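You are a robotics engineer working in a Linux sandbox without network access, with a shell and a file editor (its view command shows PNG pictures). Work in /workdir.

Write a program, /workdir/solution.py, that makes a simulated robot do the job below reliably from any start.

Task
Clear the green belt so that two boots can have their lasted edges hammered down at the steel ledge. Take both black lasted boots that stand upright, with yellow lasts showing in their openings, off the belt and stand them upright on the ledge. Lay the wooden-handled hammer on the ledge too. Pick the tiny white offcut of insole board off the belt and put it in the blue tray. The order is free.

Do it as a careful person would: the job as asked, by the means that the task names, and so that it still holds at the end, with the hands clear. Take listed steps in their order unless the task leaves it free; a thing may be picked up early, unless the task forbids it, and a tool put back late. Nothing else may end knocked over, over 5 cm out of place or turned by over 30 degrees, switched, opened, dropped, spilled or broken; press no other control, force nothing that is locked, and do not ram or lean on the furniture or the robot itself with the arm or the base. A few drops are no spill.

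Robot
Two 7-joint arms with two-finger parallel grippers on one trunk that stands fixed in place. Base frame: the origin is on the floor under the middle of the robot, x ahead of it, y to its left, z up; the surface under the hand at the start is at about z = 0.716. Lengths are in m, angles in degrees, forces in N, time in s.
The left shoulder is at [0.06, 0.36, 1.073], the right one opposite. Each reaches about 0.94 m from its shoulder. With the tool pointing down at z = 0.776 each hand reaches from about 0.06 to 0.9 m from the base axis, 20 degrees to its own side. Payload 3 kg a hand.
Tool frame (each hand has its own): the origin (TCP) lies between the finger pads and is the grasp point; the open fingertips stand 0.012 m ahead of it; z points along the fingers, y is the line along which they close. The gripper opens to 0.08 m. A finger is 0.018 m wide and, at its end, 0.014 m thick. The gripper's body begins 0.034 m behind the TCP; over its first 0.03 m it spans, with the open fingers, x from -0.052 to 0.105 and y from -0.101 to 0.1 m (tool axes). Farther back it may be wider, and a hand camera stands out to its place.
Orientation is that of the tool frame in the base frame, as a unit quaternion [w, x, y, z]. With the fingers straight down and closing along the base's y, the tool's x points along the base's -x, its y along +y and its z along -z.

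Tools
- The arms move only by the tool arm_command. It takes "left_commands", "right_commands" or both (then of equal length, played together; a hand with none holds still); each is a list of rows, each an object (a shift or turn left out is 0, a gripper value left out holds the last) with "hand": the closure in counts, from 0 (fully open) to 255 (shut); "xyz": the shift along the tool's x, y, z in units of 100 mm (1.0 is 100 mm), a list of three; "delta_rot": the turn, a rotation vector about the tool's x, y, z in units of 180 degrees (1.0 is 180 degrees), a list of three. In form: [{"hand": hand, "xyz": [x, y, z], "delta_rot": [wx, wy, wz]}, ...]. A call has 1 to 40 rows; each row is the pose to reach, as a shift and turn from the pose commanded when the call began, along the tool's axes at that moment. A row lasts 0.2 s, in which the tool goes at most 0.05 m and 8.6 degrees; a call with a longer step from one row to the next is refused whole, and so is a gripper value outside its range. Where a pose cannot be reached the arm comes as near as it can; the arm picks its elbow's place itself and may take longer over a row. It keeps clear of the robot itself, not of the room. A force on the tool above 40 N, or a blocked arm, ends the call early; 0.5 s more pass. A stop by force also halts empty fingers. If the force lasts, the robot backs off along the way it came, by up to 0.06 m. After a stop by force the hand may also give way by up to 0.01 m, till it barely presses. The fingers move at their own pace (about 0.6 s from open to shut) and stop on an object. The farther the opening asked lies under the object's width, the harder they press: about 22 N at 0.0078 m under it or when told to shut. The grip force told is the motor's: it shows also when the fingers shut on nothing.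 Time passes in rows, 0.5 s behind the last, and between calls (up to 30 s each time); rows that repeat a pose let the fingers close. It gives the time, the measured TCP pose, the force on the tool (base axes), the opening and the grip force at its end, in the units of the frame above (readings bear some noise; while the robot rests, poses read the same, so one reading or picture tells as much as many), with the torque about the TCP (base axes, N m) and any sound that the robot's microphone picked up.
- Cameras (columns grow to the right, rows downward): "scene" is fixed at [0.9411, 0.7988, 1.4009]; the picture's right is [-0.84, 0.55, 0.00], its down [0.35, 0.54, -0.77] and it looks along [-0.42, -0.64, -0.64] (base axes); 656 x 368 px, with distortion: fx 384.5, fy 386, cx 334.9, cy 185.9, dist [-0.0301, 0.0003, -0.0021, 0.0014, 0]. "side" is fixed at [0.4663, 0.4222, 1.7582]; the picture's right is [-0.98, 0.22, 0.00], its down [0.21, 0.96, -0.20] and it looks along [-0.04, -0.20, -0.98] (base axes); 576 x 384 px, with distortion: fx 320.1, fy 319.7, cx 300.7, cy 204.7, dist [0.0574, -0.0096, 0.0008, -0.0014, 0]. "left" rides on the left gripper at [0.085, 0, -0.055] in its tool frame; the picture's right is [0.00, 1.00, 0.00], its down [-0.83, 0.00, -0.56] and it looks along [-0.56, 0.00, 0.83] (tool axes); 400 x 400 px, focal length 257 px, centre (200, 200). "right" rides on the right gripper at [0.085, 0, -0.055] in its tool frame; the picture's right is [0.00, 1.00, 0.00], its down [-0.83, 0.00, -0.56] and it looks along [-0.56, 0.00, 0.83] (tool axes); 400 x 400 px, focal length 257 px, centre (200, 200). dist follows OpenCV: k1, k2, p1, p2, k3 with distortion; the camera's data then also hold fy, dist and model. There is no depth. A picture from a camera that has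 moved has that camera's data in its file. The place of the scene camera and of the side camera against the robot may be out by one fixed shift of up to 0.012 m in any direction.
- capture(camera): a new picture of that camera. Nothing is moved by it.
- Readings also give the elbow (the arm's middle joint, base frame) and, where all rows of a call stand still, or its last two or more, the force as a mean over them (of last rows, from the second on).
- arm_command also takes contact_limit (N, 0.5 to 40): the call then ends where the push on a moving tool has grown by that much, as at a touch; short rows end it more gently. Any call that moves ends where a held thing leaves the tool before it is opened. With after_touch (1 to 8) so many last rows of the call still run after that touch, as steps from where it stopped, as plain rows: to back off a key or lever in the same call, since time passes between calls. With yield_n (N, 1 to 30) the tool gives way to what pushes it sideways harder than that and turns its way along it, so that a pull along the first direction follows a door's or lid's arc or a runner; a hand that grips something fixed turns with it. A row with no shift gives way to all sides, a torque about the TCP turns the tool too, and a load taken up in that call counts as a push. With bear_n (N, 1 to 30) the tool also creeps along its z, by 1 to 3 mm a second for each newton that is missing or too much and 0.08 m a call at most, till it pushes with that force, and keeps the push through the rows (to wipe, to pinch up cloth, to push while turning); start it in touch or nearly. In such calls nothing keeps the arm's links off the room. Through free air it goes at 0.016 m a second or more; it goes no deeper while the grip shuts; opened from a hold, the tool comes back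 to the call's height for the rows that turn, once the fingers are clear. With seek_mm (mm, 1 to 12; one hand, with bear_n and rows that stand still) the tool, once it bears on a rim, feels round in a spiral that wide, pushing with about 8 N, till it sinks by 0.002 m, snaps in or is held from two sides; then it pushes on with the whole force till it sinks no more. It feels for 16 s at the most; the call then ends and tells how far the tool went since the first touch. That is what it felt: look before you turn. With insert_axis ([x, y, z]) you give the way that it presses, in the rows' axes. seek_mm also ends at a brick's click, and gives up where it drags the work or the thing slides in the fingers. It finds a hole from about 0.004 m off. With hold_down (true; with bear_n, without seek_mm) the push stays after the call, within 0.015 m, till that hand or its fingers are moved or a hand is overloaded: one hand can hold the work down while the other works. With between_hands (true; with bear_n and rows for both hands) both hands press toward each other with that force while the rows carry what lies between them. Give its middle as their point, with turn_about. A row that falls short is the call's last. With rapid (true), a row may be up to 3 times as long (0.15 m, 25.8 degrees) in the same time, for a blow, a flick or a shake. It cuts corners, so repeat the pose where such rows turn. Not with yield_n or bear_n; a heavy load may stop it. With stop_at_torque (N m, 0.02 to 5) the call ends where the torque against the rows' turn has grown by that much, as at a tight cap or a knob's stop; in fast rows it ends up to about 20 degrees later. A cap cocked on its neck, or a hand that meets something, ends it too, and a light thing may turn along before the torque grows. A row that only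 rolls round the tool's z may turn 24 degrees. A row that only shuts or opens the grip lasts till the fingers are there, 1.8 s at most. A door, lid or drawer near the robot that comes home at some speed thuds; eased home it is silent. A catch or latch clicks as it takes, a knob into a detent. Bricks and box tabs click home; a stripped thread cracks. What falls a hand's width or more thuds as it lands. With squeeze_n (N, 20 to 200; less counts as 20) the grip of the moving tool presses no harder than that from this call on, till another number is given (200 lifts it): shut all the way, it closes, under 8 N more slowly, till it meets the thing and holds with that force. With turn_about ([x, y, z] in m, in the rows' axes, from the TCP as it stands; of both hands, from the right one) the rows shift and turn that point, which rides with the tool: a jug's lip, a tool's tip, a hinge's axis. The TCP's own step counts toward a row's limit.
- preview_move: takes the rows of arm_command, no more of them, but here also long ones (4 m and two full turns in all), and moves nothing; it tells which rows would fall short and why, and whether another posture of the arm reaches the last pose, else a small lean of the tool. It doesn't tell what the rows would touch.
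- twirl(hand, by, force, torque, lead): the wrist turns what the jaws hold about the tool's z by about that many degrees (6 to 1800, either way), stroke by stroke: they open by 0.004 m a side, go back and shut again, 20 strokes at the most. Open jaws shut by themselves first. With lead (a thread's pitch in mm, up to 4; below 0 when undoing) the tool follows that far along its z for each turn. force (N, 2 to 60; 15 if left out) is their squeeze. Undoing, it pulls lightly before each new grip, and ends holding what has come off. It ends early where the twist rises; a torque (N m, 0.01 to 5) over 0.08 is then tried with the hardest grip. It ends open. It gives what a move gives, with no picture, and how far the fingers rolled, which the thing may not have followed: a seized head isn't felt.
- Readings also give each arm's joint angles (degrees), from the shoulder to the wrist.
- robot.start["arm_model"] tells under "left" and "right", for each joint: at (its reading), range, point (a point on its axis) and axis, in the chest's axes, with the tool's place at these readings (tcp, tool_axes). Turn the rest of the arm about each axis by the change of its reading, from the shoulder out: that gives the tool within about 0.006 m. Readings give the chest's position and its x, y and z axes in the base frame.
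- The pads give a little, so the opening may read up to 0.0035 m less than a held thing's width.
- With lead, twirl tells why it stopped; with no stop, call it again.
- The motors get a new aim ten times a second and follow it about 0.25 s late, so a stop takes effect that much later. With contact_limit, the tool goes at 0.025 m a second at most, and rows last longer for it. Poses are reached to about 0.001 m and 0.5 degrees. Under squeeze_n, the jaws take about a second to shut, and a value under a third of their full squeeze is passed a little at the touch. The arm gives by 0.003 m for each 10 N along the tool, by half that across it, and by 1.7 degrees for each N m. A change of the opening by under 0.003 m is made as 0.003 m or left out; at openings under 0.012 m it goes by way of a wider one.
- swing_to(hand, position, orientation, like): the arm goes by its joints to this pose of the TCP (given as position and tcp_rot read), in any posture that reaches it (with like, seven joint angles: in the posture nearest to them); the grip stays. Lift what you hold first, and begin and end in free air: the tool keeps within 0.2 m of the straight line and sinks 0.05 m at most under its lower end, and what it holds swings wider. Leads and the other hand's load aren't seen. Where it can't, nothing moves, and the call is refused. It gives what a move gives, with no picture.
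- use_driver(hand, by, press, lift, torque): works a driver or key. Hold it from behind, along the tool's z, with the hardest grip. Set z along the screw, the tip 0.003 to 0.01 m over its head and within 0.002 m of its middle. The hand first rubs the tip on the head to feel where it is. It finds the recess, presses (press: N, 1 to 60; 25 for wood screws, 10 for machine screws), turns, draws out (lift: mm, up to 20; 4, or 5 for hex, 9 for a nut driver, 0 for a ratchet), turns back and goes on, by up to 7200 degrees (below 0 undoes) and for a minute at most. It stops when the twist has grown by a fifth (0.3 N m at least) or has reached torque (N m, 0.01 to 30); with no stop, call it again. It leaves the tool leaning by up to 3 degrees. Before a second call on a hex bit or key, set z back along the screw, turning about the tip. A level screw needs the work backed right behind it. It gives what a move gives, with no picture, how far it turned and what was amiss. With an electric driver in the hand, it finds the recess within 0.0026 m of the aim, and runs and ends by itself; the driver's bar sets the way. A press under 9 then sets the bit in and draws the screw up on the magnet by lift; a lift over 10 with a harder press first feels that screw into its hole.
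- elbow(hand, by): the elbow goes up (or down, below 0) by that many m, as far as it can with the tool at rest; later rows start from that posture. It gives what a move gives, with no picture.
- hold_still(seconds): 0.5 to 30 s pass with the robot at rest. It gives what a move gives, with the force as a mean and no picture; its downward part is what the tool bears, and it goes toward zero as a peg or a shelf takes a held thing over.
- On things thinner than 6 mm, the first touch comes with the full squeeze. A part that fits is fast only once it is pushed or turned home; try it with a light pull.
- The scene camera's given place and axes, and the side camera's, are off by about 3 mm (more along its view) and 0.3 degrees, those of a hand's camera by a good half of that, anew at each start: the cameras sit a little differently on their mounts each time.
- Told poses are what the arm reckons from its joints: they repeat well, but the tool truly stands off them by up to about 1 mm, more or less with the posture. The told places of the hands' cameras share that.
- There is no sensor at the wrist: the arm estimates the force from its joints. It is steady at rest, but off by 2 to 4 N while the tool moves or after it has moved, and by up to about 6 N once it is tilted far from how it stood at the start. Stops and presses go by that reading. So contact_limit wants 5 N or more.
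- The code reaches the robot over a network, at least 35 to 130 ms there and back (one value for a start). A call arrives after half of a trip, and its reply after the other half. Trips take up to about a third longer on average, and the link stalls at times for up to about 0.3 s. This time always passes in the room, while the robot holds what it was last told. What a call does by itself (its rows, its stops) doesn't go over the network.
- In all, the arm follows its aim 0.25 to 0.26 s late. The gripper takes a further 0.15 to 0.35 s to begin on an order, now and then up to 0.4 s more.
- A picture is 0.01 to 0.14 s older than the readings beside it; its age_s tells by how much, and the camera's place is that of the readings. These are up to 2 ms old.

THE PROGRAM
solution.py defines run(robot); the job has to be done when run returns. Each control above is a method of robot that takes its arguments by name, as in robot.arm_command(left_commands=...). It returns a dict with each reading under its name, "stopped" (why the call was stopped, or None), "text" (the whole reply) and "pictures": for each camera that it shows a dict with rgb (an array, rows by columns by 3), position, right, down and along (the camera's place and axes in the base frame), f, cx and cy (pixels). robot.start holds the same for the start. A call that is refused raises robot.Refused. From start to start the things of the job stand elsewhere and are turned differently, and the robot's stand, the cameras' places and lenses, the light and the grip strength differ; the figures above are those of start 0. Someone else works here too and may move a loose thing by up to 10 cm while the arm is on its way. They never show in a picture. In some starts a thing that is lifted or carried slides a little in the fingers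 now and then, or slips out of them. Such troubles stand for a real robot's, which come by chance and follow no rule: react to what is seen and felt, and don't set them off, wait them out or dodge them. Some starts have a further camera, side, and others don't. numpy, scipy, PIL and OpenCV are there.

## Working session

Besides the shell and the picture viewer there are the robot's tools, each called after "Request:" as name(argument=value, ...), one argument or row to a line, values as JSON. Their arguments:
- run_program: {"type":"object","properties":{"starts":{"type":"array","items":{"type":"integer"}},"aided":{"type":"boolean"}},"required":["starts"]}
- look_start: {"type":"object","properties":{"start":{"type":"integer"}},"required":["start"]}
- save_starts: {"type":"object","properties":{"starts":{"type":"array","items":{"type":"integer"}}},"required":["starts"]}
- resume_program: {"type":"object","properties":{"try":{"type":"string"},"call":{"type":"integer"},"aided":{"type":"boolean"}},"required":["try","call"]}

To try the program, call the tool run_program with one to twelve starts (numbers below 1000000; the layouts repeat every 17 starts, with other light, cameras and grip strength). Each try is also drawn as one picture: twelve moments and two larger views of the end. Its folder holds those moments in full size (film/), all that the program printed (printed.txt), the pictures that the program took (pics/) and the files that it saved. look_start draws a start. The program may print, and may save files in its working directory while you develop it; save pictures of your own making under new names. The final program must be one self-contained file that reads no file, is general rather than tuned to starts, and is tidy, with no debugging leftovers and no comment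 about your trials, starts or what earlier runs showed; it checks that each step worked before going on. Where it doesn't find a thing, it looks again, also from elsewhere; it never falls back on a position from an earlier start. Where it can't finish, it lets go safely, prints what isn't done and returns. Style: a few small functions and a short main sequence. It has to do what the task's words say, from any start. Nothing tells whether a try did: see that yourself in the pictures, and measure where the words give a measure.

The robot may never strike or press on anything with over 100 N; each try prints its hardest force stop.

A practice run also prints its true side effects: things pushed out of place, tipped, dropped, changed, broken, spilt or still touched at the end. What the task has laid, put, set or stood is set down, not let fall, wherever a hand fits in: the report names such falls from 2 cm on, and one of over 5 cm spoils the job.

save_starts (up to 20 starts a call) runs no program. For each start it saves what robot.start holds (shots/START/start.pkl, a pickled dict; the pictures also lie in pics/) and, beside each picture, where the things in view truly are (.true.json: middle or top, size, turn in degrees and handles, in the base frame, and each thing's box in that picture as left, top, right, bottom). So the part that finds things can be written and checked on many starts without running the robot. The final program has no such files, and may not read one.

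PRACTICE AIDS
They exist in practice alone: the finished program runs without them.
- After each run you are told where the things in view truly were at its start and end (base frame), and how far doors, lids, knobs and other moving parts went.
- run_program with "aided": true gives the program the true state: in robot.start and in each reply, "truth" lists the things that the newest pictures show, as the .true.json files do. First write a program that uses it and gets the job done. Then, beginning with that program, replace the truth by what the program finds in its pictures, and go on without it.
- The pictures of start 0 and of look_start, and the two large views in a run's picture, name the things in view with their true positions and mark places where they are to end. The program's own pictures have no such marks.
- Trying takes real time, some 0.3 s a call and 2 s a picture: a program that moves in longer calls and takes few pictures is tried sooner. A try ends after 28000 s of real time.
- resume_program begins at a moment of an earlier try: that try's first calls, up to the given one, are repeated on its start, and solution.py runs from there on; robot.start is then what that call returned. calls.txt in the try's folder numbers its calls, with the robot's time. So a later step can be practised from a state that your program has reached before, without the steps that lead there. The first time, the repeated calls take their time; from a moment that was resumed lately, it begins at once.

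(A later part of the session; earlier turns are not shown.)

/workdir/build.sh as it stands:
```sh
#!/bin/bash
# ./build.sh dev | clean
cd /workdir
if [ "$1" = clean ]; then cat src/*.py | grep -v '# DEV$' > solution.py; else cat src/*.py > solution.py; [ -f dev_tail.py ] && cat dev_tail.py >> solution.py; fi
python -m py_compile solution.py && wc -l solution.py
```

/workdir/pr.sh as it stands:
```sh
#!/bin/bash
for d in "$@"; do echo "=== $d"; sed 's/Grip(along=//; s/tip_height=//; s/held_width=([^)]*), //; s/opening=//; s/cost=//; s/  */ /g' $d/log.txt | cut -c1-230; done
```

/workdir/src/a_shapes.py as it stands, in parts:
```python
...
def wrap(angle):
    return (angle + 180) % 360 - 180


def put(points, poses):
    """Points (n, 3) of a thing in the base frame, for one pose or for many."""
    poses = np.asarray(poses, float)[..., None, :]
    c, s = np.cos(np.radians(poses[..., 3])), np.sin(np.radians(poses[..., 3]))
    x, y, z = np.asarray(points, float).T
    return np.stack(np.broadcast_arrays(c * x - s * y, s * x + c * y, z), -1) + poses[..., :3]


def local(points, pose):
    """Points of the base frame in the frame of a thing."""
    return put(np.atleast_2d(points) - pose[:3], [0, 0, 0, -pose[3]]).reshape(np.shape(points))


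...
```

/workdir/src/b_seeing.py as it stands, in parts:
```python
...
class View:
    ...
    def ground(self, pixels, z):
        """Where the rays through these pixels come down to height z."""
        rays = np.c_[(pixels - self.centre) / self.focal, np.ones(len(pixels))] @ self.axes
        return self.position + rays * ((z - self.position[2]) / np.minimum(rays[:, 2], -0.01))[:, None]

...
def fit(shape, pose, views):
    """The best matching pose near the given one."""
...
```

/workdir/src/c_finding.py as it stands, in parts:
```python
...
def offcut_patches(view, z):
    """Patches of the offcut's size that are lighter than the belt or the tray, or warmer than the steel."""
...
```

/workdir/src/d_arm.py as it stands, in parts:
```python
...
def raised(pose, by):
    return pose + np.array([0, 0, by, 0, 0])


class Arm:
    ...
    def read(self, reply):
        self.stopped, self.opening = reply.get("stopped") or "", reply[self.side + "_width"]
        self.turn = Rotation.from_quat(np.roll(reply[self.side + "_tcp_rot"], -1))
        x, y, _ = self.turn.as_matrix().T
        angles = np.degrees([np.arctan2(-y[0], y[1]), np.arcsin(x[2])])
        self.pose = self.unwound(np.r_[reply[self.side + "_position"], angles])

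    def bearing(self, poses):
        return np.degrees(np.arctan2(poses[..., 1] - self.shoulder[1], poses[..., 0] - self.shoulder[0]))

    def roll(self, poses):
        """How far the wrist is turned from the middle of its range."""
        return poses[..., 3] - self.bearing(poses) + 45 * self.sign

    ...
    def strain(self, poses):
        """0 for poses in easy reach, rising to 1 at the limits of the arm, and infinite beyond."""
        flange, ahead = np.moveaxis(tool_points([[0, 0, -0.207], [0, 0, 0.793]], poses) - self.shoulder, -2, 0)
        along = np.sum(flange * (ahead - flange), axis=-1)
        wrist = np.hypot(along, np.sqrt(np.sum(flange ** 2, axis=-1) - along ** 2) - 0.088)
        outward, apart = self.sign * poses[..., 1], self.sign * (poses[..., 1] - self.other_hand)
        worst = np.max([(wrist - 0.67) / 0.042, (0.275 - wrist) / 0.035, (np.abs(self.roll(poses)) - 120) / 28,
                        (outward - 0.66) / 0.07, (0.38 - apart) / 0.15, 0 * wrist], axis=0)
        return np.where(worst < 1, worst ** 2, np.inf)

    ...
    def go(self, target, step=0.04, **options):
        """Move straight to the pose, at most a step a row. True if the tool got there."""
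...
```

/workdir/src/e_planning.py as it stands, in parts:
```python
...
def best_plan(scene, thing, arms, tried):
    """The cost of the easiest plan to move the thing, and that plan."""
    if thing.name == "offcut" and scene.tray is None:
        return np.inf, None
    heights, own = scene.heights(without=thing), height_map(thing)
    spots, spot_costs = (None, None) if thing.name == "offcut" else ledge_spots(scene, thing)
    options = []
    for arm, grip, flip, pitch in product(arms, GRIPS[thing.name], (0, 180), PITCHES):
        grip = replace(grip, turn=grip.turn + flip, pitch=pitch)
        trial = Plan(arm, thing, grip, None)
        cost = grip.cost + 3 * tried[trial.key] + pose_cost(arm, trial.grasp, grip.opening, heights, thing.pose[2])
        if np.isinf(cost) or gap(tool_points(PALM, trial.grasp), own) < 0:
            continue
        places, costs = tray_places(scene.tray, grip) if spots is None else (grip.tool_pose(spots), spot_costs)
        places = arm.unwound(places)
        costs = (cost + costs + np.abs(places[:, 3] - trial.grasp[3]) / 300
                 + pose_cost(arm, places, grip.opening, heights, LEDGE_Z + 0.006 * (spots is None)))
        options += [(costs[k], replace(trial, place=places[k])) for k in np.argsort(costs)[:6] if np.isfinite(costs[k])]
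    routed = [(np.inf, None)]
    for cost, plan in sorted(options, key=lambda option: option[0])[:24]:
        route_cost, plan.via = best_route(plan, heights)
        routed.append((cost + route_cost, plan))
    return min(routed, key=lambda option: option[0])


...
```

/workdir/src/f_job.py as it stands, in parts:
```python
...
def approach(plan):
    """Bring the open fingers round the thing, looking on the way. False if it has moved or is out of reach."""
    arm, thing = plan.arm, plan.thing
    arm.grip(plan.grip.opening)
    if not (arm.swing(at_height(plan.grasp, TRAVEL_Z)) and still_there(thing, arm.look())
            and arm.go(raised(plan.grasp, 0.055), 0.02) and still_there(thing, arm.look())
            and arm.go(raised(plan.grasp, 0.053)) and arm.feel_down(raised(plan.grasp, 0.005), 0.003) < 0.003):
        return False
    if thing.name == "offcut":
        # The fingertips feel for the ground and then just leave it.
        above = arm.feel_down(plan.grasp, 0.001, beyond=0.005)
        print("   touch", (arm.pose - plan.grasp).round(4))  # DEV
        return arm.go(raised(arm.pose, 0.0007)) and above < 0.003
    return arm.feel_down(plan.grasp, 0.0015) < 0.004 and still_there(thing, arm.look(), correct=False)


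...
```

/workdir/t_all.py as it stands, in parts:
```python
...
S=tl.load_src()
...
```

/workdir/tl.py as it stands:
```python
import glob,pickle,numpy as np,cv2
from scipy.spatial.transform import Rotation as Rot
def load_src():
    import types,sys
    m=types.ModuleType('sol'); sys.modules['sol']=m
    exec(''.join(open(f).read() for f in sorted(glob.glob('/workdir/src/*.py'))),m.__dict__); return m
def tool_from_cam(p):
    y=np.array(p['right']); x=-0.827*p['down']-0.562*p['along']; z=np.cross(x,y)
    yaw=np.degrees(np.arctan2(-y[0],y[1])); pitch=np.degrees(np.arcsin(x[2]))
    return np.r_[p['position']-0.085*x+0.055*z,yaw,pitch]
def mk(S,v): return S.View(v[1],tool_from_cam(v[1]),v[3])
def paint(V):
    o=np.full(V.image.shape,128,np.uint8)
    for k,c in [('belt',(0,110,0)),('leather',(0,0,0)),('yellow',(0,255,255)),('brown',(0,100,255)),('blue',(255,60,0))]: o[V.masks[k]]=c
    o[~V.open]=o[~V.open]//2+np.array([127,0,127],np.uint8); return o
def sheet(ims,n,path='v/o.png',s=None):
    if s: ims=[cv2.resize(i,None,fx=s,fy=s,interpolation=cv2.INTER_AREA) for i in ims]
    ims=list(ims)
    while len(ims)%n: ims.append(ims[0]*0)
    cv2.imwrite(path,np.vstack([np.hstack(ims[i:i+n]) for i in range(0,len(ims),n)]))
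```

View /workdir/v/o.png

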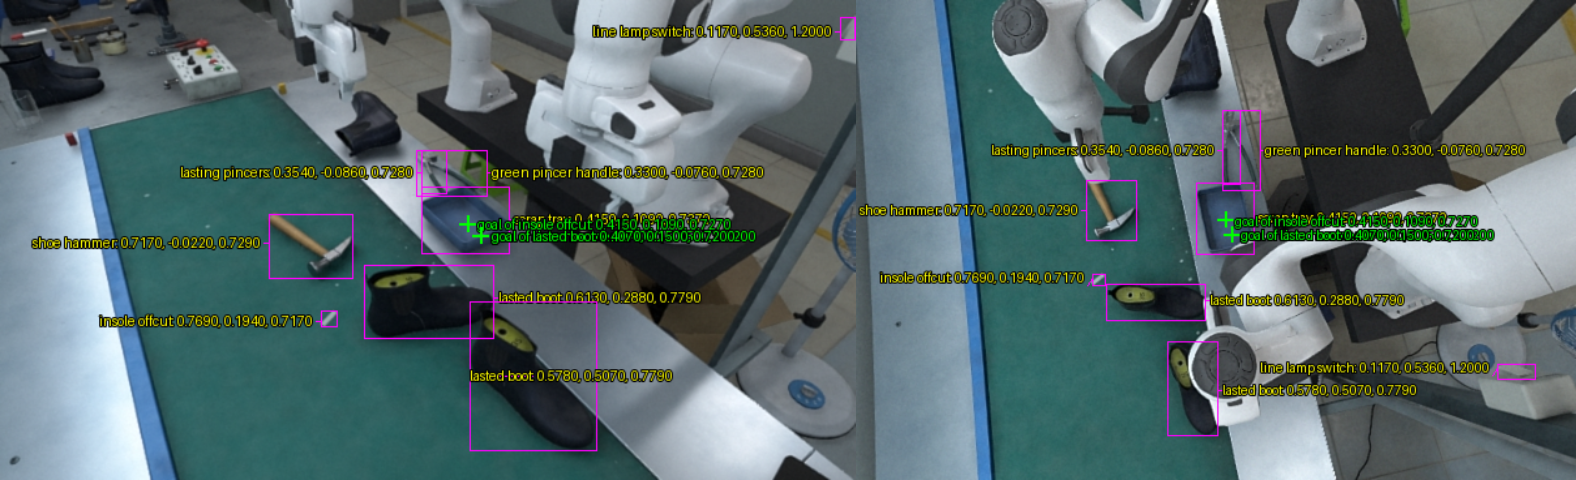

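```bash
cd /workdir && python - <<'E'
p='src/d_arm.py'; s=open(p).read()
s=s.replace('''        outward, apart = self.sign * poses[..., 1], self.sign * (poses[..., 1] - self.other_hand)
        worst = np.max([(wrist - 0.67) / 0.042, (0.275 - wrist) / 0.035, (np.abs(self.roll(poses)) - 120) / 28,
                        (outward - 0.66) / 0.07, (0.38 - apart) / 0.15, 0 * wrist], axis=0)
''','''        # A post stands beside the shoulder, and the elbow swings out farther the lower the hand is.
        outward = self.sign * self.bearing(poses) - np.where(poses[..., 2] < 0.78, 29, 40)
        apart = self.sign * (poses[..., 1] - self.other_hand)
        worst = np.max([(wrist - 0.67) / 0.042, (0.275 - wrist) / 0.035, (np.abs(self.roll(poses)) - 120) / 28,
                        outward / 9, (0.38 - apart) / 0.15, 0 * wrist], axis=0)
''')
open(p,'w').write(s)
p='src/f_job.py'; s=open(p).read()
s=s.replace('''        # The fingertips feel for the ground and then just leave it.
''','''        # It is so thin that the fingertips have to be right on the ground.
''').replace('''        return arm.go(raised(arm.pose, 0.0007)) and above < 0.003
''','''        return above < 0.003
''')
open(p,'w').write(s)
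p='src/e_planning.py'; s=open(p).read()
s=s.replace("3 * tried[trial.key]","tried[trial.key] ** 2")
open(p,'w').write(s)
E
./build.sh dev
```

```text
828 solution.py
```

Request:
run_program(
  starts=[34,35,36,37,38,39],
  aided=true,
)

```text
start 34: the program ran to its end; ended at 247 s after 137 calls; force stops 0; side effects: none; picture: runs/015_start34/film.png
truly, at the start (base frame, m): insole offcut middle [0.769, 0.194, 0.717], turned -152.0 degrees; scrap tray middle [0.415, 0.109, 0.737], turned 90.0 degrees; shoe hammer middle [0.717, -0.022, 0.729], turned 105.0 degrees; steel ledge top [0.407, 0.15, 0.72], turned 0.0 degrees; lasted boot middle [0.613, 0.288, 0.779], turned 162.0 degrees; lasted boot middle [0.578, 0.507, 0.779], turned 101.0 degrees; line lamp switch middle [0.117, 0.536, 1.2], turned to 12.0 degrees (shut -12.0, open 12.0); lasting pincers middle [0.354, -0.086, 0.728], turned -97.0 degrees; flask cap middle [0.252, 0.522, 0.636], turned 0.0 degrees; green pincer handle middle [0.33, -0.076, 0.728], turned to 12.9 degrees (shut 0.0, open 32.0)
truly, at the end (base frame, m): insole offcut middle [0.416, 0.11, 0.725], turned -160.0 degrees; scrap tray middle [0.415, 0.109, 0.737], turned 90.0 degrees; shoe hammer middle [0.463, -0.14, 0.733], turned 100.0 degrees; steel ledge top [0.407, 0.15, 0.72], turned 0.0 degrees; lasted boot middle [0.412, 0.436, 0.783], turned 130.0 degrees; lasted boot middle [0.413, 0.669, 0.783], turned 60.0 degrees; outer ball margin of the first open boot middle [0.347, -0.403, 0.799], turned to 72.0 degrees (shut 0.0, open 125.0); outer heel margin of the first open boot middle [0.346, -0.33, 0.79], turned to 72.0 degrees (shut 0.0, open 125.0); half-lasted boot middle [0.43, -0.381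, 0.755], turned -89.0 degrees; line lamp switch middle [0.117, 0.536, 1.2], turned to 12.0 degrees (shut -12.0, open 12.0); inner heel margin of the first open boot middle [0.341, -0.335, 0.73], turned to 72.0 degrees (shut 0.0, open 125.0)
truly, parts that move: line lamp switch turns from -12 (shut) to 12 (open) degrees: 12 at the start, 12 to 12 on the way, 12 at the end; green pincer handle turns from 0 (shut) to 32 (open) degrees: 12.9 at the start, 12.9 to 12.9 on the way, 12.9 at the end; outer heel margin of the first open boot turns from 0 (shut) to 125 (open) degrees: 72 at the start, 72 to 72 on the way, 72 at the end; outer ball margin of the first open boot turns from 0 (shut) to 125 (open) degrees: 72 at the start, 72 to 72 on the way, 72 at the end; inner heel margin of the first open boot turns from 0 (shut) to 125 (open) degrees: 72 at the start, 72 to 72 on the way, 72 at the end
      ~ boot [0.613, 0.288, 0.779] 162.0 0
      ~ boot [0.578, 0.507, 0.779] 101.0 0
['Done.'] t 247.2 elbow y max 0.463 j4 max 162.3

start 35: the program ran to its end; ended at 243 s after 136 calls; force stops 0; side effects: none; picture: runs/015_start35/film.png
truly, at the start (base frame, m): insole offcut middle [0.603, 0.1, 0.717], turned 96.0 degrees; scrap tray middle [0.319, 0.164, 0.739], turned 42.0 degrees; shoe hammer middle [0.615, -0.004, 0.729], turned 7.0 degrees; steel ledge top [0.357, 0.15, 0.72], turned 0.0 degrees; lasted boot middle [0.606, 0.261, 0.779], turned -90.0 degrees; lasted boot middle [0.663, 0.484, 0.779], turned -23.0 degrees; lasting pincers middle [0.304, -0.086, 0.728], turned -97.0 degrees; green pincer handle middle [0.28, -0.076, 0.728], turned to 12.9 degrees (shut 0.0, open 32.0)
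truly, at the end (base frame, m): insole offcut middle [0.315, 0.163, 0.727], turned 98.0 degrees; scrap tray middle [0.313, 0.163, 0.739], turned 42.0 degrees; shoe hammer middle [0.398, -0.005, 0.733], turned 100.0 degrees; steel ledge top [0.357, 0.15, 0.72], turned 0.0 degrees; lasted boot middle [0.389, 0.406, 0.783], turned -93.0 degrees; lasted boot middle [0.377, 0.66, 0.783], turned 71.0 degrees; outer ball margin of the first open boot middle [0.297, -0.403, 0.799], turned to 72.0 degrees (shut 0.0, open 125.0); half-lasted boot middle [0.38, -0.381, 0.755], turned -89.0 degrees; outer heel margin of the first open boot middle [0.296, -0.33, 0.79], turned to 72.0 degrees (shut 0.0, open 125.0)
truly, parts that move: green pincer handle turns from 0 (shut) to 32 (open) degrees: 12.9 at the start, 12.9 to 12.9 on the way, 12.9 at the end; line lamp switch turns from -12 (shut) to 12 (open) degrees: 12 at the start, 12 to 12 on the way, 12 at the end; outer heel margin of the first open boot turns from 0 (shut) to 125 (open) degrees: 72 at the start, 72 to 72 on the way, 72 at the end; outer ball margin of the first open boot turns from 0 (shut) to 125 (open) degrees: 72 at the start, 72 to 72 on the way, 72 at the end
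      ~ boot [0.606, 0.261, 0.779] -90.0 0
      ~ boot [0.663, 0.484, 0.779] -23.0 0
['Done.'] t 242.9 elbow y max 0.434 j4 max 164.8

start 36: the program ran to its end; ended at 394 s after 222 calls; force stops 0; side effects: none; picture: runs/015_start36/film.png
truly, at the start (base frame, m): insole offcut middle [0.757, 0.102, 0.717], turned 122.0 degrees; scrap tray middle [0.344, 0.287, 0.737], turned -119.0 degrees; shoe hammer middle [0.76, -0.016, 0.729], turned -176.0 degrees; steel ledge top [0.357, 0.15, 0.72], turned 0.0 degrees; lasted boot middle [0.545, 0.225, 0.779], turned -99.0 degrees; lasted boot middle [0.639, 0.454, 0.779], turned 23.0 degrees
truly, at the end (base frame, m): insole offcut middle [0.338, 0.263, 0.725], turned 160.0 degrees; scrap tray middle [0.344, 0.287, 0.737], turned -119.0 degrees; shoe hammer middle [0.38, 0.021, 0.733], turned 110.0 degrees; steel ledge top [0.357, 0.15, 0.72], turned 0.0 degrees; lasted boot middle [0.363, 0.454, 0.783], turned 140.0 degrees; lasted boot middle [0.377, 0.657, 0.783], turned 71.0 degrees; outer ball margin of the first open boot middle [0.297, -0.403, 0.799], turned to 72.0 degrees (shut 0.0, open 125.0); half-lasted boot middle [0.38, -0.381, 0.755], turned -89.0 degrees; outer heel margin of the first open boot middle [0.296, -0.33, 0.79], turned to 72.0 degrees (shut 0.0, open 125.0); inner ball margin of the first open boot middle [0.291, -0.409, 0.731], turned to 72.0 degrees (shut 0.0, open 125.0); inner heel margin of the first open boot middle [0.291, -0.335, 0.73], turned to 72.0 degrees (shut 0.0, open 125.0); line lamp switch middle [0.067, 0.536, 1.2], turned to 12.0 degrees (shut -12.0, open 12.0)
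truly, parts that move: line lamp switch turns from -12 (shut) to 12 (open) degrees: 12 at the start, 12 to 12 on the way, 12 at the end; outer heel margin of the first open boot turns from 0 (shut) to 125 (open) degrees: 72 at the start, 72 to 72 on the way, 72 at the end; outer ball margin of the first open boot turns from 0 (shut) to 125 (open) degrees: 72 at the start, 72 to 72 on the way, 72 at the end; inner ball margin of the first open boot turns from 0 (shut) to 125 (open) degrees: 72 at the start, 72 to 72 on the way, 72 at the end; inner heel margin of the first open boot turns from 0 (shut) to 125 (open) degrees: 72 at the start, 72 to 72 on the way, 72 at the end; green pincer handle turns from 0 (shut) to 32 (open) degrees: 12.9 at the start, 12.9 to 12.9 on the way, 12.9 at the end
      ~ boot [0.545, 0.225, 0.779] -99.0 0
      ~ boot [0.639, 0.454, 0.779] 23.0 0
['Done.'] t 394.2 elbow y max 0.4469 j4 max 166.0

start 37: the program ran to its end; ended at 331 s after 179 calls; force stops 0; side effects: none; picture: runs/015_start37/film.png
truly, at the start (base frame, m): insole offcut middle [0.73, 0.104, 0.717], turned 48.0 degrees; scrap tray middle [0.33, 0.176, 0.739], turned -46.0 degrees; shoe hammer middle [0.631, -0.036, 0.729], turned 28.0 degrees; steel ledge top [0.357, 0.15, 0.72], turned 0.0 degrees; lasted boot middle [0.579, 0.218, 0.779], turned -25.0 degrees; lasted boot middle [0.57, 0.436, 0.779], turned 34.0 degrees; lasting pincers middle [0.304, -0.086, 0.728], turned -97.0 degrees; green pincer handle middle [0.28, -0.076, 0.728], turned to 12.9 degrees (shut 0.0, open 32.0); outer heel margin of the first open boot middle [0.296, -0.33, 0.79], turned to 72.0 degrees (shut 0.0, open 125.0); half-lasted boot middle [0.38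, -0.381, 0.755], turned -89.0 degrees
truly, at the end (base frame, m): insole offcut middle [0.327, 0.175, 0.727], turned 0.0 degrees; scrap tray middle [0.33, 0.176, 0.739], turned -46.0 degrees; shoe hammer middle [0.393, -0.066, 0.733], turned -90.0 degrees; steel ledge top [0.357, 0.15, 0.72], turned 0.0 degrees; lasted boot middle [0.399, 0.408, 0.783], turned -90.0 degrees; lasted boot middle [0.378, 0.658, 0.783], turned 71.0 degrees; outer ball margin of the first open boot middle [0.297, -0.403, 0.799], turned to 72.0 degrees (shut 0.0, open 125.0); half-lasted boot middle [0.38, -0.381, 0.755], turned -89.0 degrees; outer heel margin of the first open boot middle [0.296, -0.33, 0.79], turned to 72.0 degrees (shut 0.0, open 125.0)
truly, parts that move: green pincer handle turns from 0 (shut) to 32 (open) degrees: 12.9 at the start, 12.9 to 12.9 on the way, 12.9 at the end; outer heel margin of the first open boot turns from 0 (shut) to 125 (open) degrees: 72 at the start, 72 to 72 on the way, 72 at the end; outer ball margin of the first open boot turns from 0 (shut) to 125 (open) degrees: 72 at the start, 72 to 72 on the way, 72 at the end
      ~ boot [0.579, 0.218, 0.779] -25.0 0
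      ~ boot [0.57, 0.436, 0.779] 34.0 0
['Done.'] t 331.3 elbow y max 0.4481 j4 max 166.0

start 38: the program ran to its end; ended at 393 s after 208 calls; force stops 0; side effects: none; picture: runs/015_start38/film.png
truly, at the start (base frame, m): insole offcut middle [0.767, 0.116, 0.717], turned 63.0 degrees; scrap tray middle [0.38, 0.302, 0.737], turned 55.0 degrees; shoe hammer middle [0.697, -0.013, 0.729], turned -13.0 degrees; steel ledge top [0.407, 0.15, 0.72], turned 0.0 degrees; lasted boot middle [0.623, 0.217, 0.779], turned 28.0 degrees; lasted boot middle [0.738, 0.467, 0.779], turned 30.0 degrees; lasting pincers middle [0.354, -0.086, 0.728], turned -97.0 degrees; green pincer handle middle [0.33, -0.076, 0.728], turned to 12.9 degrees (shut 0.0, open 32.0); outer heel margin of the first open boot middle [0.346, -0.33, 0.79], turned to 72.0 degrees (shut 0.0, open 125.0); half-lasted boot middle [0.43, -0.381, 0.755], turned -89.0 degrees
truly, at the end (base frame, m): insole offcut middle [0.381, 0.299, 0.725], turned 139.0 degrees; scrap tray middle [0.38, 0.302, 0.737], turned 55.0 degrees; shoe hammer middle [0.465, 0.126, 0.733], turned -100.0 degrees; steel ledge top [0.407, 0.15, 0.72], turned 0.0 degrees; lasted boot middle [0.456, 0.507, 0.783], turned -89.0 degrees; lasted boot middle [0.402, 0.659, 0.783], turned 61.0 degrees; outer ball margin of the first open boot middle [0.347, -0.403, 0.799], turned to 72.0 degrees (shut 0.0, open 125.0); outer heel margin of the first open boot middle [0.346, -0.33, 0.79], turned to 72.0 degrees (shut 0.0, open 125.0); half-lasted boot middle [0.43, -0.381, 0.755], turned -89.0 degrees
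truly, parts that move: green pincer handle turns from 0 (shut) to 32 (open) degrees: 12.9 at the start, 12.9 to 12.9 on the way, 12.9 at the end; outer heel margin of the first open boot turns from 0 (shut) to 125 (open) degrees: 72 at the start, 72 to 72 on the way, 72 at the end; outer ball margin of the first open boot turns from 0 (shut) to 125 (open) degrees: 72 at the start, 72 to 72 on the way, 72 at the end; inner heel margin of the first open boot turns from 0 (shut) to 125 (open) degrees: 72 at the start, 72 to 72 on the way, 72 at the end
      ~ boot [0.623, 0.217, 0.779] 28.0 0
      ~ boot [0.738, 0.467, 0.779] 30.0 0
['Done.'] t 393.3 elbow y max 0.441 j4 max 163.0

start 39: the program ran to its end; ended at 239 s after 135 calls; force stops 0; side effects: none; picture: runs/015_start39/film.png
truly, at the start (base frame, m): insole offcut middle [0.498, 0.081, 0.717], turned -76.0 degrees; scrap tray middle [0.339, 0.166, 0.739], turned 122.0 degrees; shoe hammer middle [0.729, -0.097, 0.729], turned 123.0 degrees; steel ledge top [0.357, 0.15, 0.72], turned 0.0 degrees; lasted boot middle [0.577, 0.28, 0.779], turned -169.0 degrees; lasted boot middle [0.632, 0.47, 0.779], turned 29.0 degrees; line lamp switch middle [0.067, 0.536, 1.2], turned to 12.0 degrees (shut -12.0, open 12.0)
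truly, at the end (base frame, m): insole offcut middle [0.331, 0.169, 0.727], turned -95.0 degrees; scrap tray middle [0.335, 0.166, 0.739], turned 122.0 degrees; shoe hammer middle [0.401, -0.057, 0.733], turned -100.0 degrees; steel ledge top [0.357, 0.15, 0.72], turned 0.0 degrees; lasted boot middle [0.377, 0.412, 0.783], turned -109.0 degrees; lasted boot middle [0.392, 0.658, 0.783], turned 91.0 degrees; outer ball margin of the first open boot middle [0.297, -0.403, 0.799], turned to 72.0 degrees (shut 0.0, open 125.0); half-lasted boot middle [0.38, -0.381, 0.755], turned -89.0 degrees; outer heel margin of the first open boot middle [0.296, -0.33, 0.79], turned to 72.0 degrees (shut 0.0, open 125.0); line lamp switch middle [0.067, 0.536, 1.2], turned to 12.0 degrees (shut -12.0, open 12.0)
truly, parts that move: line lamp switch turns from -12 (shut) to 12 (open) degrees: 12 at the start, 12 to 12 on the way, 12 at the end; outer heel margin of the first open boot turns from 0 (shut) to 125 (open) degrees: 72 at the start, 72 to 72 on the way, 72 at the end; outer ball margin of the first open boot turns from 0 (shut) to 125 (open) degrees: 72 at the start, 72 to 72 on the way, 72 at the end; green pincer handle turns from 0 (shut) to 32 (open) degrees: 12.9 at the start, 12.9 to 12.9 on the way, 12.9 at the end
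      ~ boot [0.577, 0.28, 0.779] -169.0 0
      ~ boot [0.632, 0.47, 0.779] 29.0 0
['Done.'] t 239.4 elbow y max 0.446 j4 max 164.7
```

```bash
cd /workdir; ./pr.sh runs/015_start3{5,6,7,8,9} | grep -v SCENE | sed 's/grasp \[[^]]*\] via \[[^]]*\]//' | cut -c1-190
```

```text
=== runs/015_start35
PLAN 4.6 ('boot', 'left', -0.022, 0.08, turn=0, 0.08, 0, pitch=0)) [ 0.665 0.483 0.716 -23.46 ]  place [ 0.368 0.635 0.812 70. 0. ]
 grip 0.0407 True
 set [-0.0007 0.0001 0. 0.0497 -0.2534]
 placed True holds True 0.0407
 ~ boot [0.377, 0.66, 0.783] 71.0 0
PLAN 5.8 ('boot', 'left', -0.022, 0.08, turn=0, 0.08, 0, pitch=-10)) [ 0.607 0.262 0.716 268.05 ]  place [ 0.392 0.43 0.813 -90. -10. ]
 grip 0.0396 True
 set [-0.0001 -0.0002 -0.0003 -0.0737 0.022 ]
 placed True holds True 0.0396
 ~ boot [0.389, 0.406, 0.783] -93.0 0
PLAN 4.0 ('hammer', 'left', 0.052, 0.0035, turn=180, 0.05, 0, pitch=0)) [ 0.618 -0.014 0.716 7.02 ]  place [ 0.399 0.043 0.735 -80. 0. ]
 grip 0.0214 True
 set [ 0.0001 -0.0003 0.0002 0.228 -0.1313]
 placed True holds True 0.0214
 ~ shoe hammer [0.398, -0.005, 0.733] 100.0 3
PLAN 2.8 ('offcut', 'right', 0, 0, turn=0, 0.032, 0.0, pitch=0)) [ 0.603 0.099 0.716 96.254]  place [ 0.319 0.163 0.737 100. 0. ]
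 touch [-0.0005 -0.0002 0.0004 -0.1414 -0.239 ]
 grip 0.0092 True
 ~ insole offcut [0.319, 0.163, 0.77] 100.0 1
 set [-0.0002 0.0001 0.0001 -0.022 -0.0596]
 placed True holds True 0.0092
 ~ insole offcut [0.315, 0.163, 0.727] 98.0 1
 ~ scrap tray [0.313, 0.163, 0.739] 42.0 1
Done.
=== runs/015_start36
PLAN 4.3 ('boot', 'left', -0.022, 0.08, turn=180, 0.08, 0, pitch=0)) [ 0.639 0.452 0.716 20.85 ]  place [ 0.368 0.635 0.812 -110. 0. ]
 grip 0.0397 True
 .. short left [ 0.549 0.497 0.85 -145.45 0.294] [ 0.368 0.635 0.85 -110. 0. ] stopped in row 6 (left hand): the held thing left the tool; the commanded pose is now the 
 placed False holds False 0.0
 ~ boot [0.602, 0.484, 0.779] 29.0 0
PLAN 4.2 ('boot', 'left', -0.022, 0.08, turn=180, 0.08, 0, pitch=0)) [ 0.603 0.482 0.716 27.27 ]  place [ 0.368 0.635 0.812 -110. 0. ]
 grip 0.0395 True
 set [ 0.0001 -0.0002 0.0005 0.0497 -0.0281]
 placed True holds True 0.0395
 ~ boot [0.377, 0.657, 0.783] 71.0 0
PLAN 13.1 ('boot', 'left', -0.022, 0.08, turn=0, 0.08, 0, pitch=0)) [ 0.545 0.226 0.716 258.75 ]  place [ 0.4 0.118 0.812 -90. 0. ]
 grip 0.0397 True
 .. short left [ 0.505 0.209 0.85 -97.543 0.355] [ 0.4 0.118 0.85 -90. 0. ] stopped in row 4 (left hand): the held thing left the tool; the commanded pose is now the 
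 placed False holds False 0.0
 ~ boot [0.527, 0.215, 0.779] -101.0 0
PLAN 10.5 ('boot', 'left', -0.022, 0.08, turn=180, 0.08, 0, pitch=10)) [ 0.526 0.214 0.716 256.17 ]  place [ 0.377 0.442 0.813 -40. 10. ]
 grip 0.0387 True
 set [ 0.0001 0.0001 0.0042 -0.1528 0.0541]
 placed True holds True 0.0365
 ~ boot [0.363, 0.454, 0.783] 140.0 0
PLAN 2.5 ('hammer', 'right', 0.052, 0.0035, turn=0, 0.05, 0, pitch=0)) [ 0.758 -0.006 0.716 -177.047]  place [ 0.366 0.081 0.735 110. 0. ]
 grip 0.0211 True
 .. short right [ 0.512 0.043 0.766 140.993 -0.038] [ 0.366 0.081 0.766 110. 0. ] stopped in row 13 (right hand): the held thing left the tool; the commanded pose is now th
 placed False holds False 0.0
 ~ shoe hammer [0.59, -0.006, 0.729] 147.0 3
PLAN 2.0 ('hammer', 'right', 0.052, 0.0035, turn=0, 0.05, 0, pitch=0)) [ 0.592 0.004 0.716 146.412]  place [ 0.366 0.081 0.735 110. 0. ]
 grip 0.0213 True
 set [ 0.0003 0.0001 0. -0.0497 0.0281]
 placed True holds True 0.0211
 ~ shoe hammer [0.38, 0.021, 0.733] 110.0 3
PLAN 6.0 ('offcut', 'left', 0, 0, turn=180, 0.032, 0.0, pitch=0)) [ 0.76 0.098 0.716 121.639]  place [ 0.344 0.261 0.739 -20. 10. ]
 touch [ 0.0006 -0.0009 0.0003 -0.0805 0. ]
 grip 0.009 True
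 ~ insole offcut [0.338, 0.263, 0.772] 160.0 11
 set [ 0.0003 -0.0002 -0.0011 0.0984 -0.1867]
 placed True holds True 0.009
 ~ insole offcut [0.338, 0.263, 0.725] 160.0 0
Done.
=== runs/015_start37
PLAN 4.3 ('boot', 'left', -0.022, 0.08, turn=0, 0.08, 0, pitch=0)) [ 0.568 0.435 0.716 32.7 ]  place [ 0.368 0.635 0.812 70. 0. ]
 grip 0.0402 True
 set [-0.0003 0.0004 0.0002 -0.204 -0.188 ]
 placed True holds True 0.0402
 ~ boot [0.378, 0.658, 0.783] 71.0 0
PLAN 6.0 ('boot', 'left', -0.022, 0.08, turn=0, 0.08, 0, pitch=-10)) [ 0.578 0.219 0.716 -26.49 ]  place [ 0.392 0.43 0.813 -90. -10. ]
 ~ boot [0.599, 0.155, 0.779] -17.0 0
 approach failed
PLAN 6.3 ('boot', 'left', -0.022, 0.08, turn=0, 0.08, 0, pitch=0)) [ 0.598 0.155 0.716 342.06 ]  place [ 0.4 0.43 0.812 -90. 0. ]
 grip 0.0398 True
 set [ 0.0001 0.0002 0.0002 -0.3243 -0.2433]
 placed True holds True 0.0396
 ~ boot [0.399, 0.408, 0.783] -90.0 0
PLAN 5.8 ('hammer', 'left', 0.052, 0.0035, turn=0, 0.05, 0, pitch=0)) [ 0.639 -0.044 0.716 26.96 ]  place [ 0.383 -0.171 0.735 -100. 0. ]
 approach failed
PLAN 5.6 ('hammer', 'right', 0.052, 0.0035, turn=180, 0.05, 0, pitch=0)) [ 0.64 -0.044 0.716 27.409]  place [ 0.384 -0.116 0.735 90. 0. ]
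 grip 0.0213 True
 set [-0. 0.0003 0.0009 -0.0002 -0.2431]
 placed True holds True 0.0213
 ~ shoe hammer [0.393, -0.066, 0.733] -90.0 3
PLAN 3.8 ('offcut', 'left', 0, 0, turn=0, 0.032, 0.0, pitch=10)) [ 0.731 0.104 0.716 48.322]  place [ 0.328 0.175 0.739 -0. 10. ]
 touch [-0.0002 -0.0002 0.0004 -0.1977 -0.0852]
 grip 0.0091 True
 ~ insole offcut [0.326, 0.175, 0.771] 0.0 0
 set [ 0.0003 -0. 0.0002 -0.0199 -0.0159]
 placed True holds True 0.0091
 ~ insole offcut [0.327, 0.175, 0.727] 0.0 1
Done.
=== runs/015_start38
PLAN 4.1 ('boot', 'left', -0.022, 0.08, turn=0, 0.08, 0, pitch=0)) [ 0.739 0.467 0.716 29.22 ]  place [ 0.389 0.637 0.812 60. 0. ]
 ~ boot [0.712, 0.54, 0.779] 21.0 0
 approach failed
PLAN 4.0 ('boot', 'left', -0.022, 0.08, turn=0, 0.08, 0, pitch=0)) [ 0.711 0.54 0.716 19.83 ]  place [ 0.389 0.637 0.812 60. 0. ]
 grip 0.0405 True
 set [ 0.0001 -0.0004 0.001 0.0017 -0.2138]
 placed True holds True 0.0399
 ~ boot [0.402, 0.659, 0.783] 61.0 0
PLAN 7.1 ('boot', 'left', -0.022, 0.08, turn=0, 0.08, 0, pitch=10)) [ 0.62 0.215 0.716 26.4 ]  place [ 0.456 0.518 0.813 -90. 10. ]
 grip 0.0398 True
 .. short left [ 0.602 0.206 0.849 27.285 10.019] [ 0.602 0.206 0.851 27.28 10.241] stopped in row 6 (left hand): the held thing left the tool; the commanded pose is now the 
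 placed False holds False 0.0
 ~ boot [0.62, 0.215, 0.779] 28.0 0
PLAN 7.6 ('boot', 'left', -0.022, 0.08, turn=0, 0.08, 0, pitch=0)) [ 0.618 0.214 0.716 386.49 ]  place [ 0.452 0.534 0.812 -100. 0. ]
 grip 0.0396 True
 .. short left [ 0.599 0.203 0.849 27.072 -0.165] [ 0.599 0.204 0.85 27.072 -0.111] stopped in row 6 (left hand): the held thing left the tool; the commanded pose is now the 
 placed False holds False 0.0
 ~ boot [0.617, 0.215, 0.779] 28.0 0
PLAN 7.8 ('boot', 'left', -0.022, 0.08, turn=180, 0.08, 0, pitch=-10)) [ 0.615 0.215 0.716 27.06 ]  place [ 0.456 0.526 0.813 90. -10. ]
 grip 0.0384 True
 set [ 0.0004 0.0002 -0.0006 0.2354 0.3451]
 placed True holds True 0.0384
 ~ boot [0.456, 0.507, 0.783] -89.0 0
PLAN 3.0 ('hammer', 'right', 0.052, 0.0035, turn=180, 0.05, 0, pitch=0)) [ 0.701 -0.026 0.716 347.314]  place [ 0.447 0.077 0.735 80. 0. ]
 grip 0.0213 True
 set [0.0002 0.0003 0.0026 0.0228 0.3824]
 placed True holds True 0.0211
 ~ shoe hammer [0.465, 0.126, 0.733] -100.0 3
PLAN 4.0 ('offcut', 'left', 0, 0, turn=180, 0.032, 0.0, pitch=10)) [ 0.769 0.114 0.716 62.362]  place [ 0.377 0.302 0.739 -40. 10. ]
 touch [ 0.0006 -0.0004 0.0006 -0.0885 0.0932]
 grip 0.009 True
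 ~ insole offcut [0.381, 0.298, 0.77] 139.0 0
 set [ 0.0003 0.0001 -0.0011 0.3241 -0.3419]
 placed True holds True 0.009
 ~ insole offcut [0.381, 0.299, 0.725] 139.0 0
Done.
=== runs/015_start39
PLAN 4.4 ('boot', 'left', -0.022, 0.08, turn=180, 0.08, 0, pitch=0)) [ 0.629 0.468 0.716 27.27 ]  place [ 0.392 0.634 0.812 -90. 0. ]
 grip 0.041 True
 set [ 0.0003 -0. -0.0001 0.0005 -0.2431]
 placed True holds True 0.041
 ~ boot [0.392, 0.658, 0.783] 91.0 0
PLAN 8.3 ('boot', 'left', -0.022, 0.08, turn=180, 0.08, 0, pitch=10)) [ 0.571 0.277 0.716 190.26 ]  place [ 0.384 0.429 0.813 70. 10. ]
 grip 0.0384 True
 set [-0.0005 -0.0004 0.0005 0.1574 0.072 ]
 placed True holds True 0.0384
 ~ boot [0.377, 0.412, 0.783] -109.0 0
PLAN 5.2 ('hammer', 'right', 0.052, 0.0035, turn=180, 0.05, 0, pitch=0)) [ 0.734 -0.094 0.716 122.35 ]  place [ 0.383 -0.107 0.735 80. 0. ]
 grip 0.0214 True
 set [ 0.0002 -0.0003 0. 0.1833 0.0139]
 placed True holds True 0.0214
 ~ shoe hammer [0.401, -0.057, 0.733] -100.0 3
PLAN 4.8 ('offcut', 'right', 0, 0, turn=-15, 0.022, 1.75, pitch=0)) [ 0.496 0.079 0.716 105.071]  place [ 0.335 0.165 0.737 85. 0. ]
 touch [ 0.0004 0.0006 0.0002 -0.1442 -0.1607]
 grip 0.0091 True
 ~ insole offcut [0.336, 0.168, 0.77] -94.0 0
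 set [-0.0007 0.0003 0.0002 -0.1904 -0. ]
 placed True holds True 0.0091
 ~ insole offcut [0.331, 0.169, 0.727] -95.0 1
 ~ scrap tray [0.335, 0.166, 0.739] 122.0 1
Done.
```

```bash
cd /workdir && python - <<'E'
from tl import *
from t_all import S,err
np.set_printoptions(suppress=True,precision=3)
V=pickle.load(open('runs/015_start37/views.pkl','rb'))
close=[i for i,v in enumerate(V) if v[1]['position'][2]<1.08]
print([(i,V[i][0],round(V[i][1]['position'][2],2)) for i in close])
ims=[]
for i in close:
    if V[i][3]>0.06 or V[i][3]<0.04: continue
    v=mk(S,V[i]); im=np.clip(v.image,0,255).astype(np.uint8)[...,::-1].copy()
    for sh in S.HAMMERS:
        p0=np.array([0.639,-0.044,0.716,26.96]); p,(sc,share)=S.fit(sh,p0,[v]); print(i,p-p0,sc,round(share,2))
    o=paint(v); o[v.masks['head']&~v.masks['leather']]=(255,255,255); ims+=[im,o]
sheet(ims,6,s=0.66)
E
```

```text
[(5, 'left t=26', np.float64(1.02)), (6, 'left t=28', np.float64(0.92)), (7, 'left t=35', np.float64(0.86)), (13, 'left t=80', np.float64(1.0)), (14, 'left t=82', np.float64(0.9)), (20, 'left t=110', np.float64(1.02)), (21, 'left t=112', np.float64(0.92)), (22, 'left t=118', np.float64(0.86)), (28, 'left t=166', np.float64(1.02)), (29, 'left t=169', np.float64(0.84)), (35, 'right t=212', np.float64(1.01)), (36, 'right t=214', np.float64(0.84)), (37, 'right t=221', np.float64(0.79)), (43, 'left t=271', np.float64(1.03)), (44, 'left t=274', np.float64(0.85)), (45, 'left t=293', np.float64(0.85))]
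28 [-0.002  0.004  0.     0.18 ] 4130 0.91
28 [-0.002  0.004  0.     1.32 ] 3596 0.86
29 [0.006 0.008 0.    0.3  ] 12903 0.86
29 [0.009 0.01  0.    1.89 ] 12657 0.85
35 [-0.004 -0.     0.     0.   ] 4285 0.94
35 [-0.005  0.     0.     1.23 ] 3298 0.84
36 [-0.005 -0.001  0.    -0.09 ] 12962 0.85
36 [-0.007 -0.001  0.     1.62 ] 9213 0.75
37 [-0.01  -0.002  0.    -1.68 ] 21044 0.82
37 [-0.005 -0.012  0.    10.83 ] 16390 0.75
```

View /workdir/v/o.png

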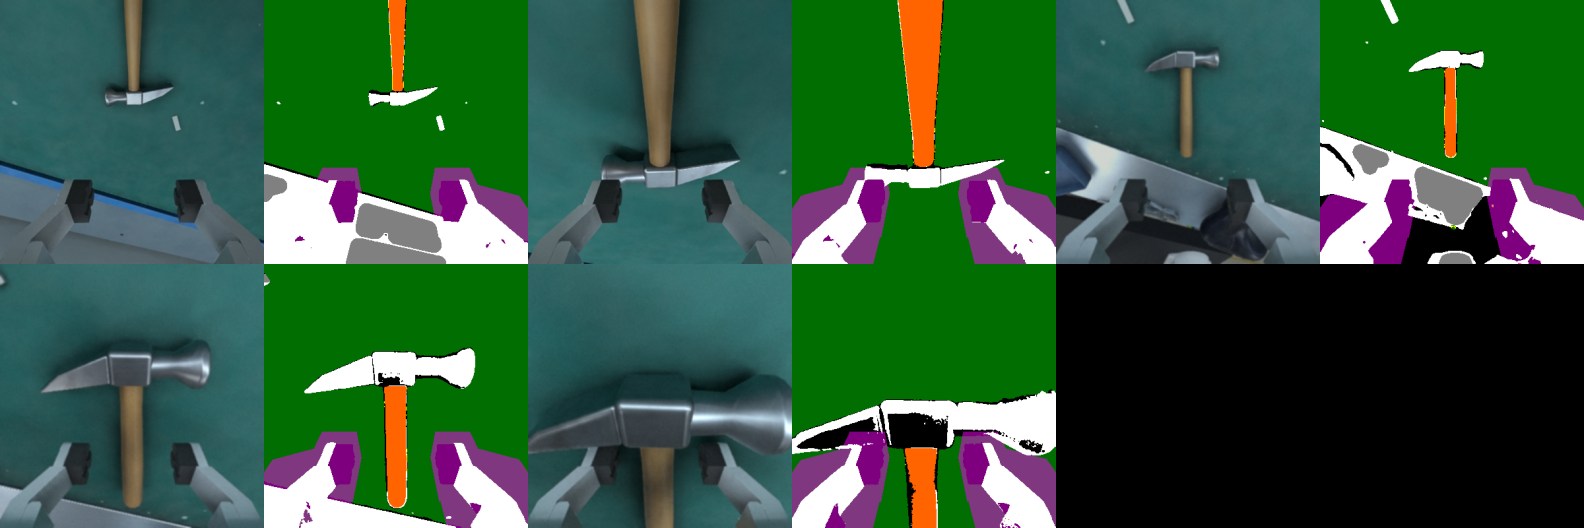

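```bash
cd /workdir && python - <<'E'
from tl import *
from t_all import S,err
np.set_printoptions(suppress=True,precision=4)
Q=pickle.load(open('runs/015_start37/q.pkl','rb'))
for q in Q:
    if 165<q[0]<182: print(round(q[0],1),q[1],np.round(q[4],4),np.round(q[6],1),(q[7] or '')[:70])
# close-view hammer fits against the truth, by viewing side
for f in sorted(glob.glob('runs/01[045]_*/views.pkl')):
    V=pickle.load(open(f,'rb'))
    for i,v in enumerate(V):
        if v[1]['position'][2]>1.08 or not 0.034<v[3]<0.056: continue
        t=[t for t in v[2] if t['name']=='shoe hammer']
        if not t: continue
        t=t[0]; w=mk(S,v); tp=tool_from_cam(v[1]); R=[]
        for sh,sg in zip(S.HAMMERS,(1,-1)):
            p0=np.r_[S.put([[0,-0.009*sg,0]],[*t['centre'][:2],0.716,t['yaw']])[0],t['yaw']]
            p,(sc,share)=S.fit(sh,p0,[w]); R.append((sc,share,S.local(p[:3],p0)[:2]*1000,p[3]-p0[3]))
        r=max(R,key=lambda r:r[0])
        print(f[5:16],i,'z%.2f'%w.position[2],'handle' if abs(S.wrap(tp[3]-t['yaw']))<90 else 'head  ','%.2f'%r[1],r[2].round(0),round(r[3],1))
E
```

```text
166.4 left [ 0.686  -0.0193  0.9607] [-0.9  1.  -1.1] 
169.0 left [ 0.6838 -0.0166  0.7865] [-1.2  2.3  0.5] 
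170.0 left [ 0.6917 -0.011   0.784 ] [-1.1  1.  -0.4] 
173.2 left [ 0.6926 -0.0118  0.7521] [-1.8  1.3  1.1] stopped in row 13 (left hand): the force on the tool changed by as muc
174.4 left [ 0.6927 -0.012   0.7521] [-1.9  1.5  0.1] stopped in row 3 (left hand): the force on the tool changed by as much
176.0 left [ 0.6929 -0.012   0.8021] [-1.2  1.2 -0.6] 
178.2 left [ 0.6927 -0.0129  0.9591] [1.2 1.1 0.3] 
181.1 left [0.4999 0.5797 1.0993] [ 1.   0.8 -0.3] 
010_start0/ 21 z1.01 head   0.94 [-1.  1.] -0.3
010_start0/ 22 z0.84 head   0.85 [-2.  1.] -0.9
010_start0/ 23 z0.79 head   0.83 [-8.  2.] -2.4
014_start13 36 z1.01 handle 0.91 [ 4. -0.] 0.0
014_start13 37 z0.84 handle 0.85 [11.  0.] -0.6
014_start13 38 z0.79 handle 0.88 [ 5. -0.] -0.6
014_start4/ 21 z1.01 head   0.94 [1. 1.] -0.4
014_start4/ 22 z0.84 head   0.84 [-2. -0.] -0.6
014_start4/ 23 z0.79 head   0.83 [-7. -0.] -1.7
014_start5/ 12 z1.02 head   0.94 [-0.  1.] -0.9
014_start5/ 13 z0.84 head   0.84 [-1.  1.] -0.9
014_start5/ 14 z0.79 head   0.80 [-5.  1.] -2.0
014_start5/ 28 z1.04 head   0.88 [-0. -1.] -0.3
014_start5/ 29 z0.87 head   0.97 [-4. -0.] -0.5
014_start5/ 30 z0.82 head   0.98 [-1.  0.] -0.6
014_start9/ 21 z1.04 handle 0.95 [2. 1.] -0.3
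014_start9/ 22 z0.87 handle 0.90 [3. 2.] -0.7
014_start9/ 23 z0.81 handle 0.90 [ 15. -16.] 1.3
015_start34 21 z1.02 head   0.93 [ 3. -0.] -0.1
015_start34 22 z0.84 head   0.84 [ 1. -1.] -0.7
015_start34 23 z0.79 head   0.82 [-4.  0.] -1.7
015_start35 21 z1.02 head   0.95 [-3.  1.] -1.1
015_start35 22 z0.84 head   0.87 [-5.  1.] -0.9
015_start35 23 z0.79 head   0.83 [-10.   2.] -3.2
015_start36 37 z1.01 handle 0.92 [0. 0.] -1.0
015_start36 38 z0.84 handle 0.85 [9. 0.] -1.3
015_start36 39 z0.79 handle 0.88 [ -1. -17.] -0.4
015_start36 45 z1.01 handle 0.93 [2. 1.] -0.5
015_start36 46 z0.84 handle 0.88 [12.  1.] 0.3
015_start36 47 z0.79 handle 0.89 [ 21. -18.] -1.2
015_start37 28 z1.02 handle 0.92 [4. 3.] -1.1
015_start37 29 z0.84 handle 0.86 [13.  2.] -0.8
015_start37 35 z1.01 head   0.94 [-1.  1.] -1.3
015_start37 36 z0.84 head   0.84 [-2.  0.] -1.1
015_start37 37 z0.79 head   0.82 [-6.  0.] -2.7
015_start38 44 z1.01 head   0.95 [2. 1.] -0.3
015_start38 45 z0.84 head   0.86 [-0.  1.] -0.9
015_start38 46 z0.79 head   0.85 [-6.  1.] -1.9
015_start39 21 z1.01 head   0.95 [2. 3.] -0.9
015_start39 22 z0.84 head   0.85 [-0.  2.] -1.1
015_start39 23 z0.79 head   0.83 [-5.  2.] -1.8
```

```bash
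cd /workdir && cat > t_c2.py <<'E'
from tl import *
from t_all import S,err
import collections
np.set_printoptions(suppress=True,precision=1)
R=collections.defaultdict(list); rng=np.random.default_rng(0)
for f in sorted(glob.glob('runs/01[045]_*/views.pkl')):
    V=pickle.load(open(f,'rb')); k=0
    for i,v in enumerate(V):
        if v[1]['position'][2]>1.08: k=0; continue
        k+=1; tp=tool_from_cam(v[1])
        name='lasted boot' if v[3]>0.07 else 'insole offcut' if 0.02<v[3]<0.034 else 'scrap tray' if v[3]<0.02 else None
        t=[t for t in v[2] if t['name']==name]
        if not t: continue
        t=min(t,key=lambda t:np.linalg.norm(np.array(t['centre'][:2])-tp[:2]))
        if np.linalg.norm(np.array(t['centre'][:2])-tp[:2])>0.04: continue
        w=mk(S,v); p0=np.r_[t['centre'][:2],0.716 if t['centre'][0]>0.48 else 0.72,t['yaw']]
        if name=='insole offcut':
            c=[th.pose for th in S.offcut_patches(w,0.716) if np.linalg.norm(th.pose[:2]-p0[:2])<0.02]
            if not c: print('miss',f,i); continue
            p,share=c[0],1; p[3]=p0[3]+S.wrap(2*(p[3]-p0[3]))/2; side=''
        else:
            p,(sc,share)=S.fit(S.BOOT if 'boot' in name else S.TRAY,p0+np.r_[rng.normal(0,0.003,2),0,0],[w]); side='heel' if abs(S.wrap(tp[3]-t['yaw']))<90 else 'toe'
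        R[name,k,side if 'boot' in name else ''].append(np.r_[S.local(p[:3],p0)[:2]*1000,p[3]-p0[3],100*share])
for k in sorted(R): a=np.array(R[k]); print(k,len(a),'min',a.min(0),'max',a.max(0))
E
python t_c2.py
```

```text
('insole offcut', 1, '') 17 min [ -2.9  -1.6  -0.6 100. ] max [  4.7   1.8   0.5 100. ]
('insole offcut', 2, '') 17 min [ -3.9  -1.7  -0.7 100. ] max [  5.1   2.1   0.6 100. ]
('insole offcut', 3, '') 1 min [  0.6   0.2   0.  100. ] max [  0.6   0.2   0.  100. ]
('lasted boot', 1, 'heel') 16 min [-5.1 -2.  -1.5 94.3] max [ 2.7  2.6  0.  97.8]
('lasted boot', 1, 'toe') 13 min [-4.5 -1.3 -1.2 94.8] max [ 6.1  3.   0.4 97.9]
('lasted boot', 2, 'heel') 14 min [-6.7 -1.  -1.5 93.7] max [ 2.1  2.5  2.2 98.2]
('lasted boot', 2, 'toe') 11 min [-9.  -0.6 -0.9 95.3] max [ 4.2  2.6 -0.3 98. ]
('lasted boot', 3, 'heel') 14 min [-6.1 -4.2 -3.2 89.2] max [ 4.2  7.7  3.6 98.1]
('lasted boot', 3, 'toe') 11 min [-0.2 -1.1 -1.3 93.6] max [ 6.   2.4 -0.1 98. ]
('scrap tray', 3, '') 14 min [-2.4 -2.  -1.2 92.3] max [ 2.5  3.9  0.7 96.7]
('scrap tray', 4, '') 1 min [-1.7  3.   0.2 97. ] max [-1.7  3.   0.2 97. ]
```

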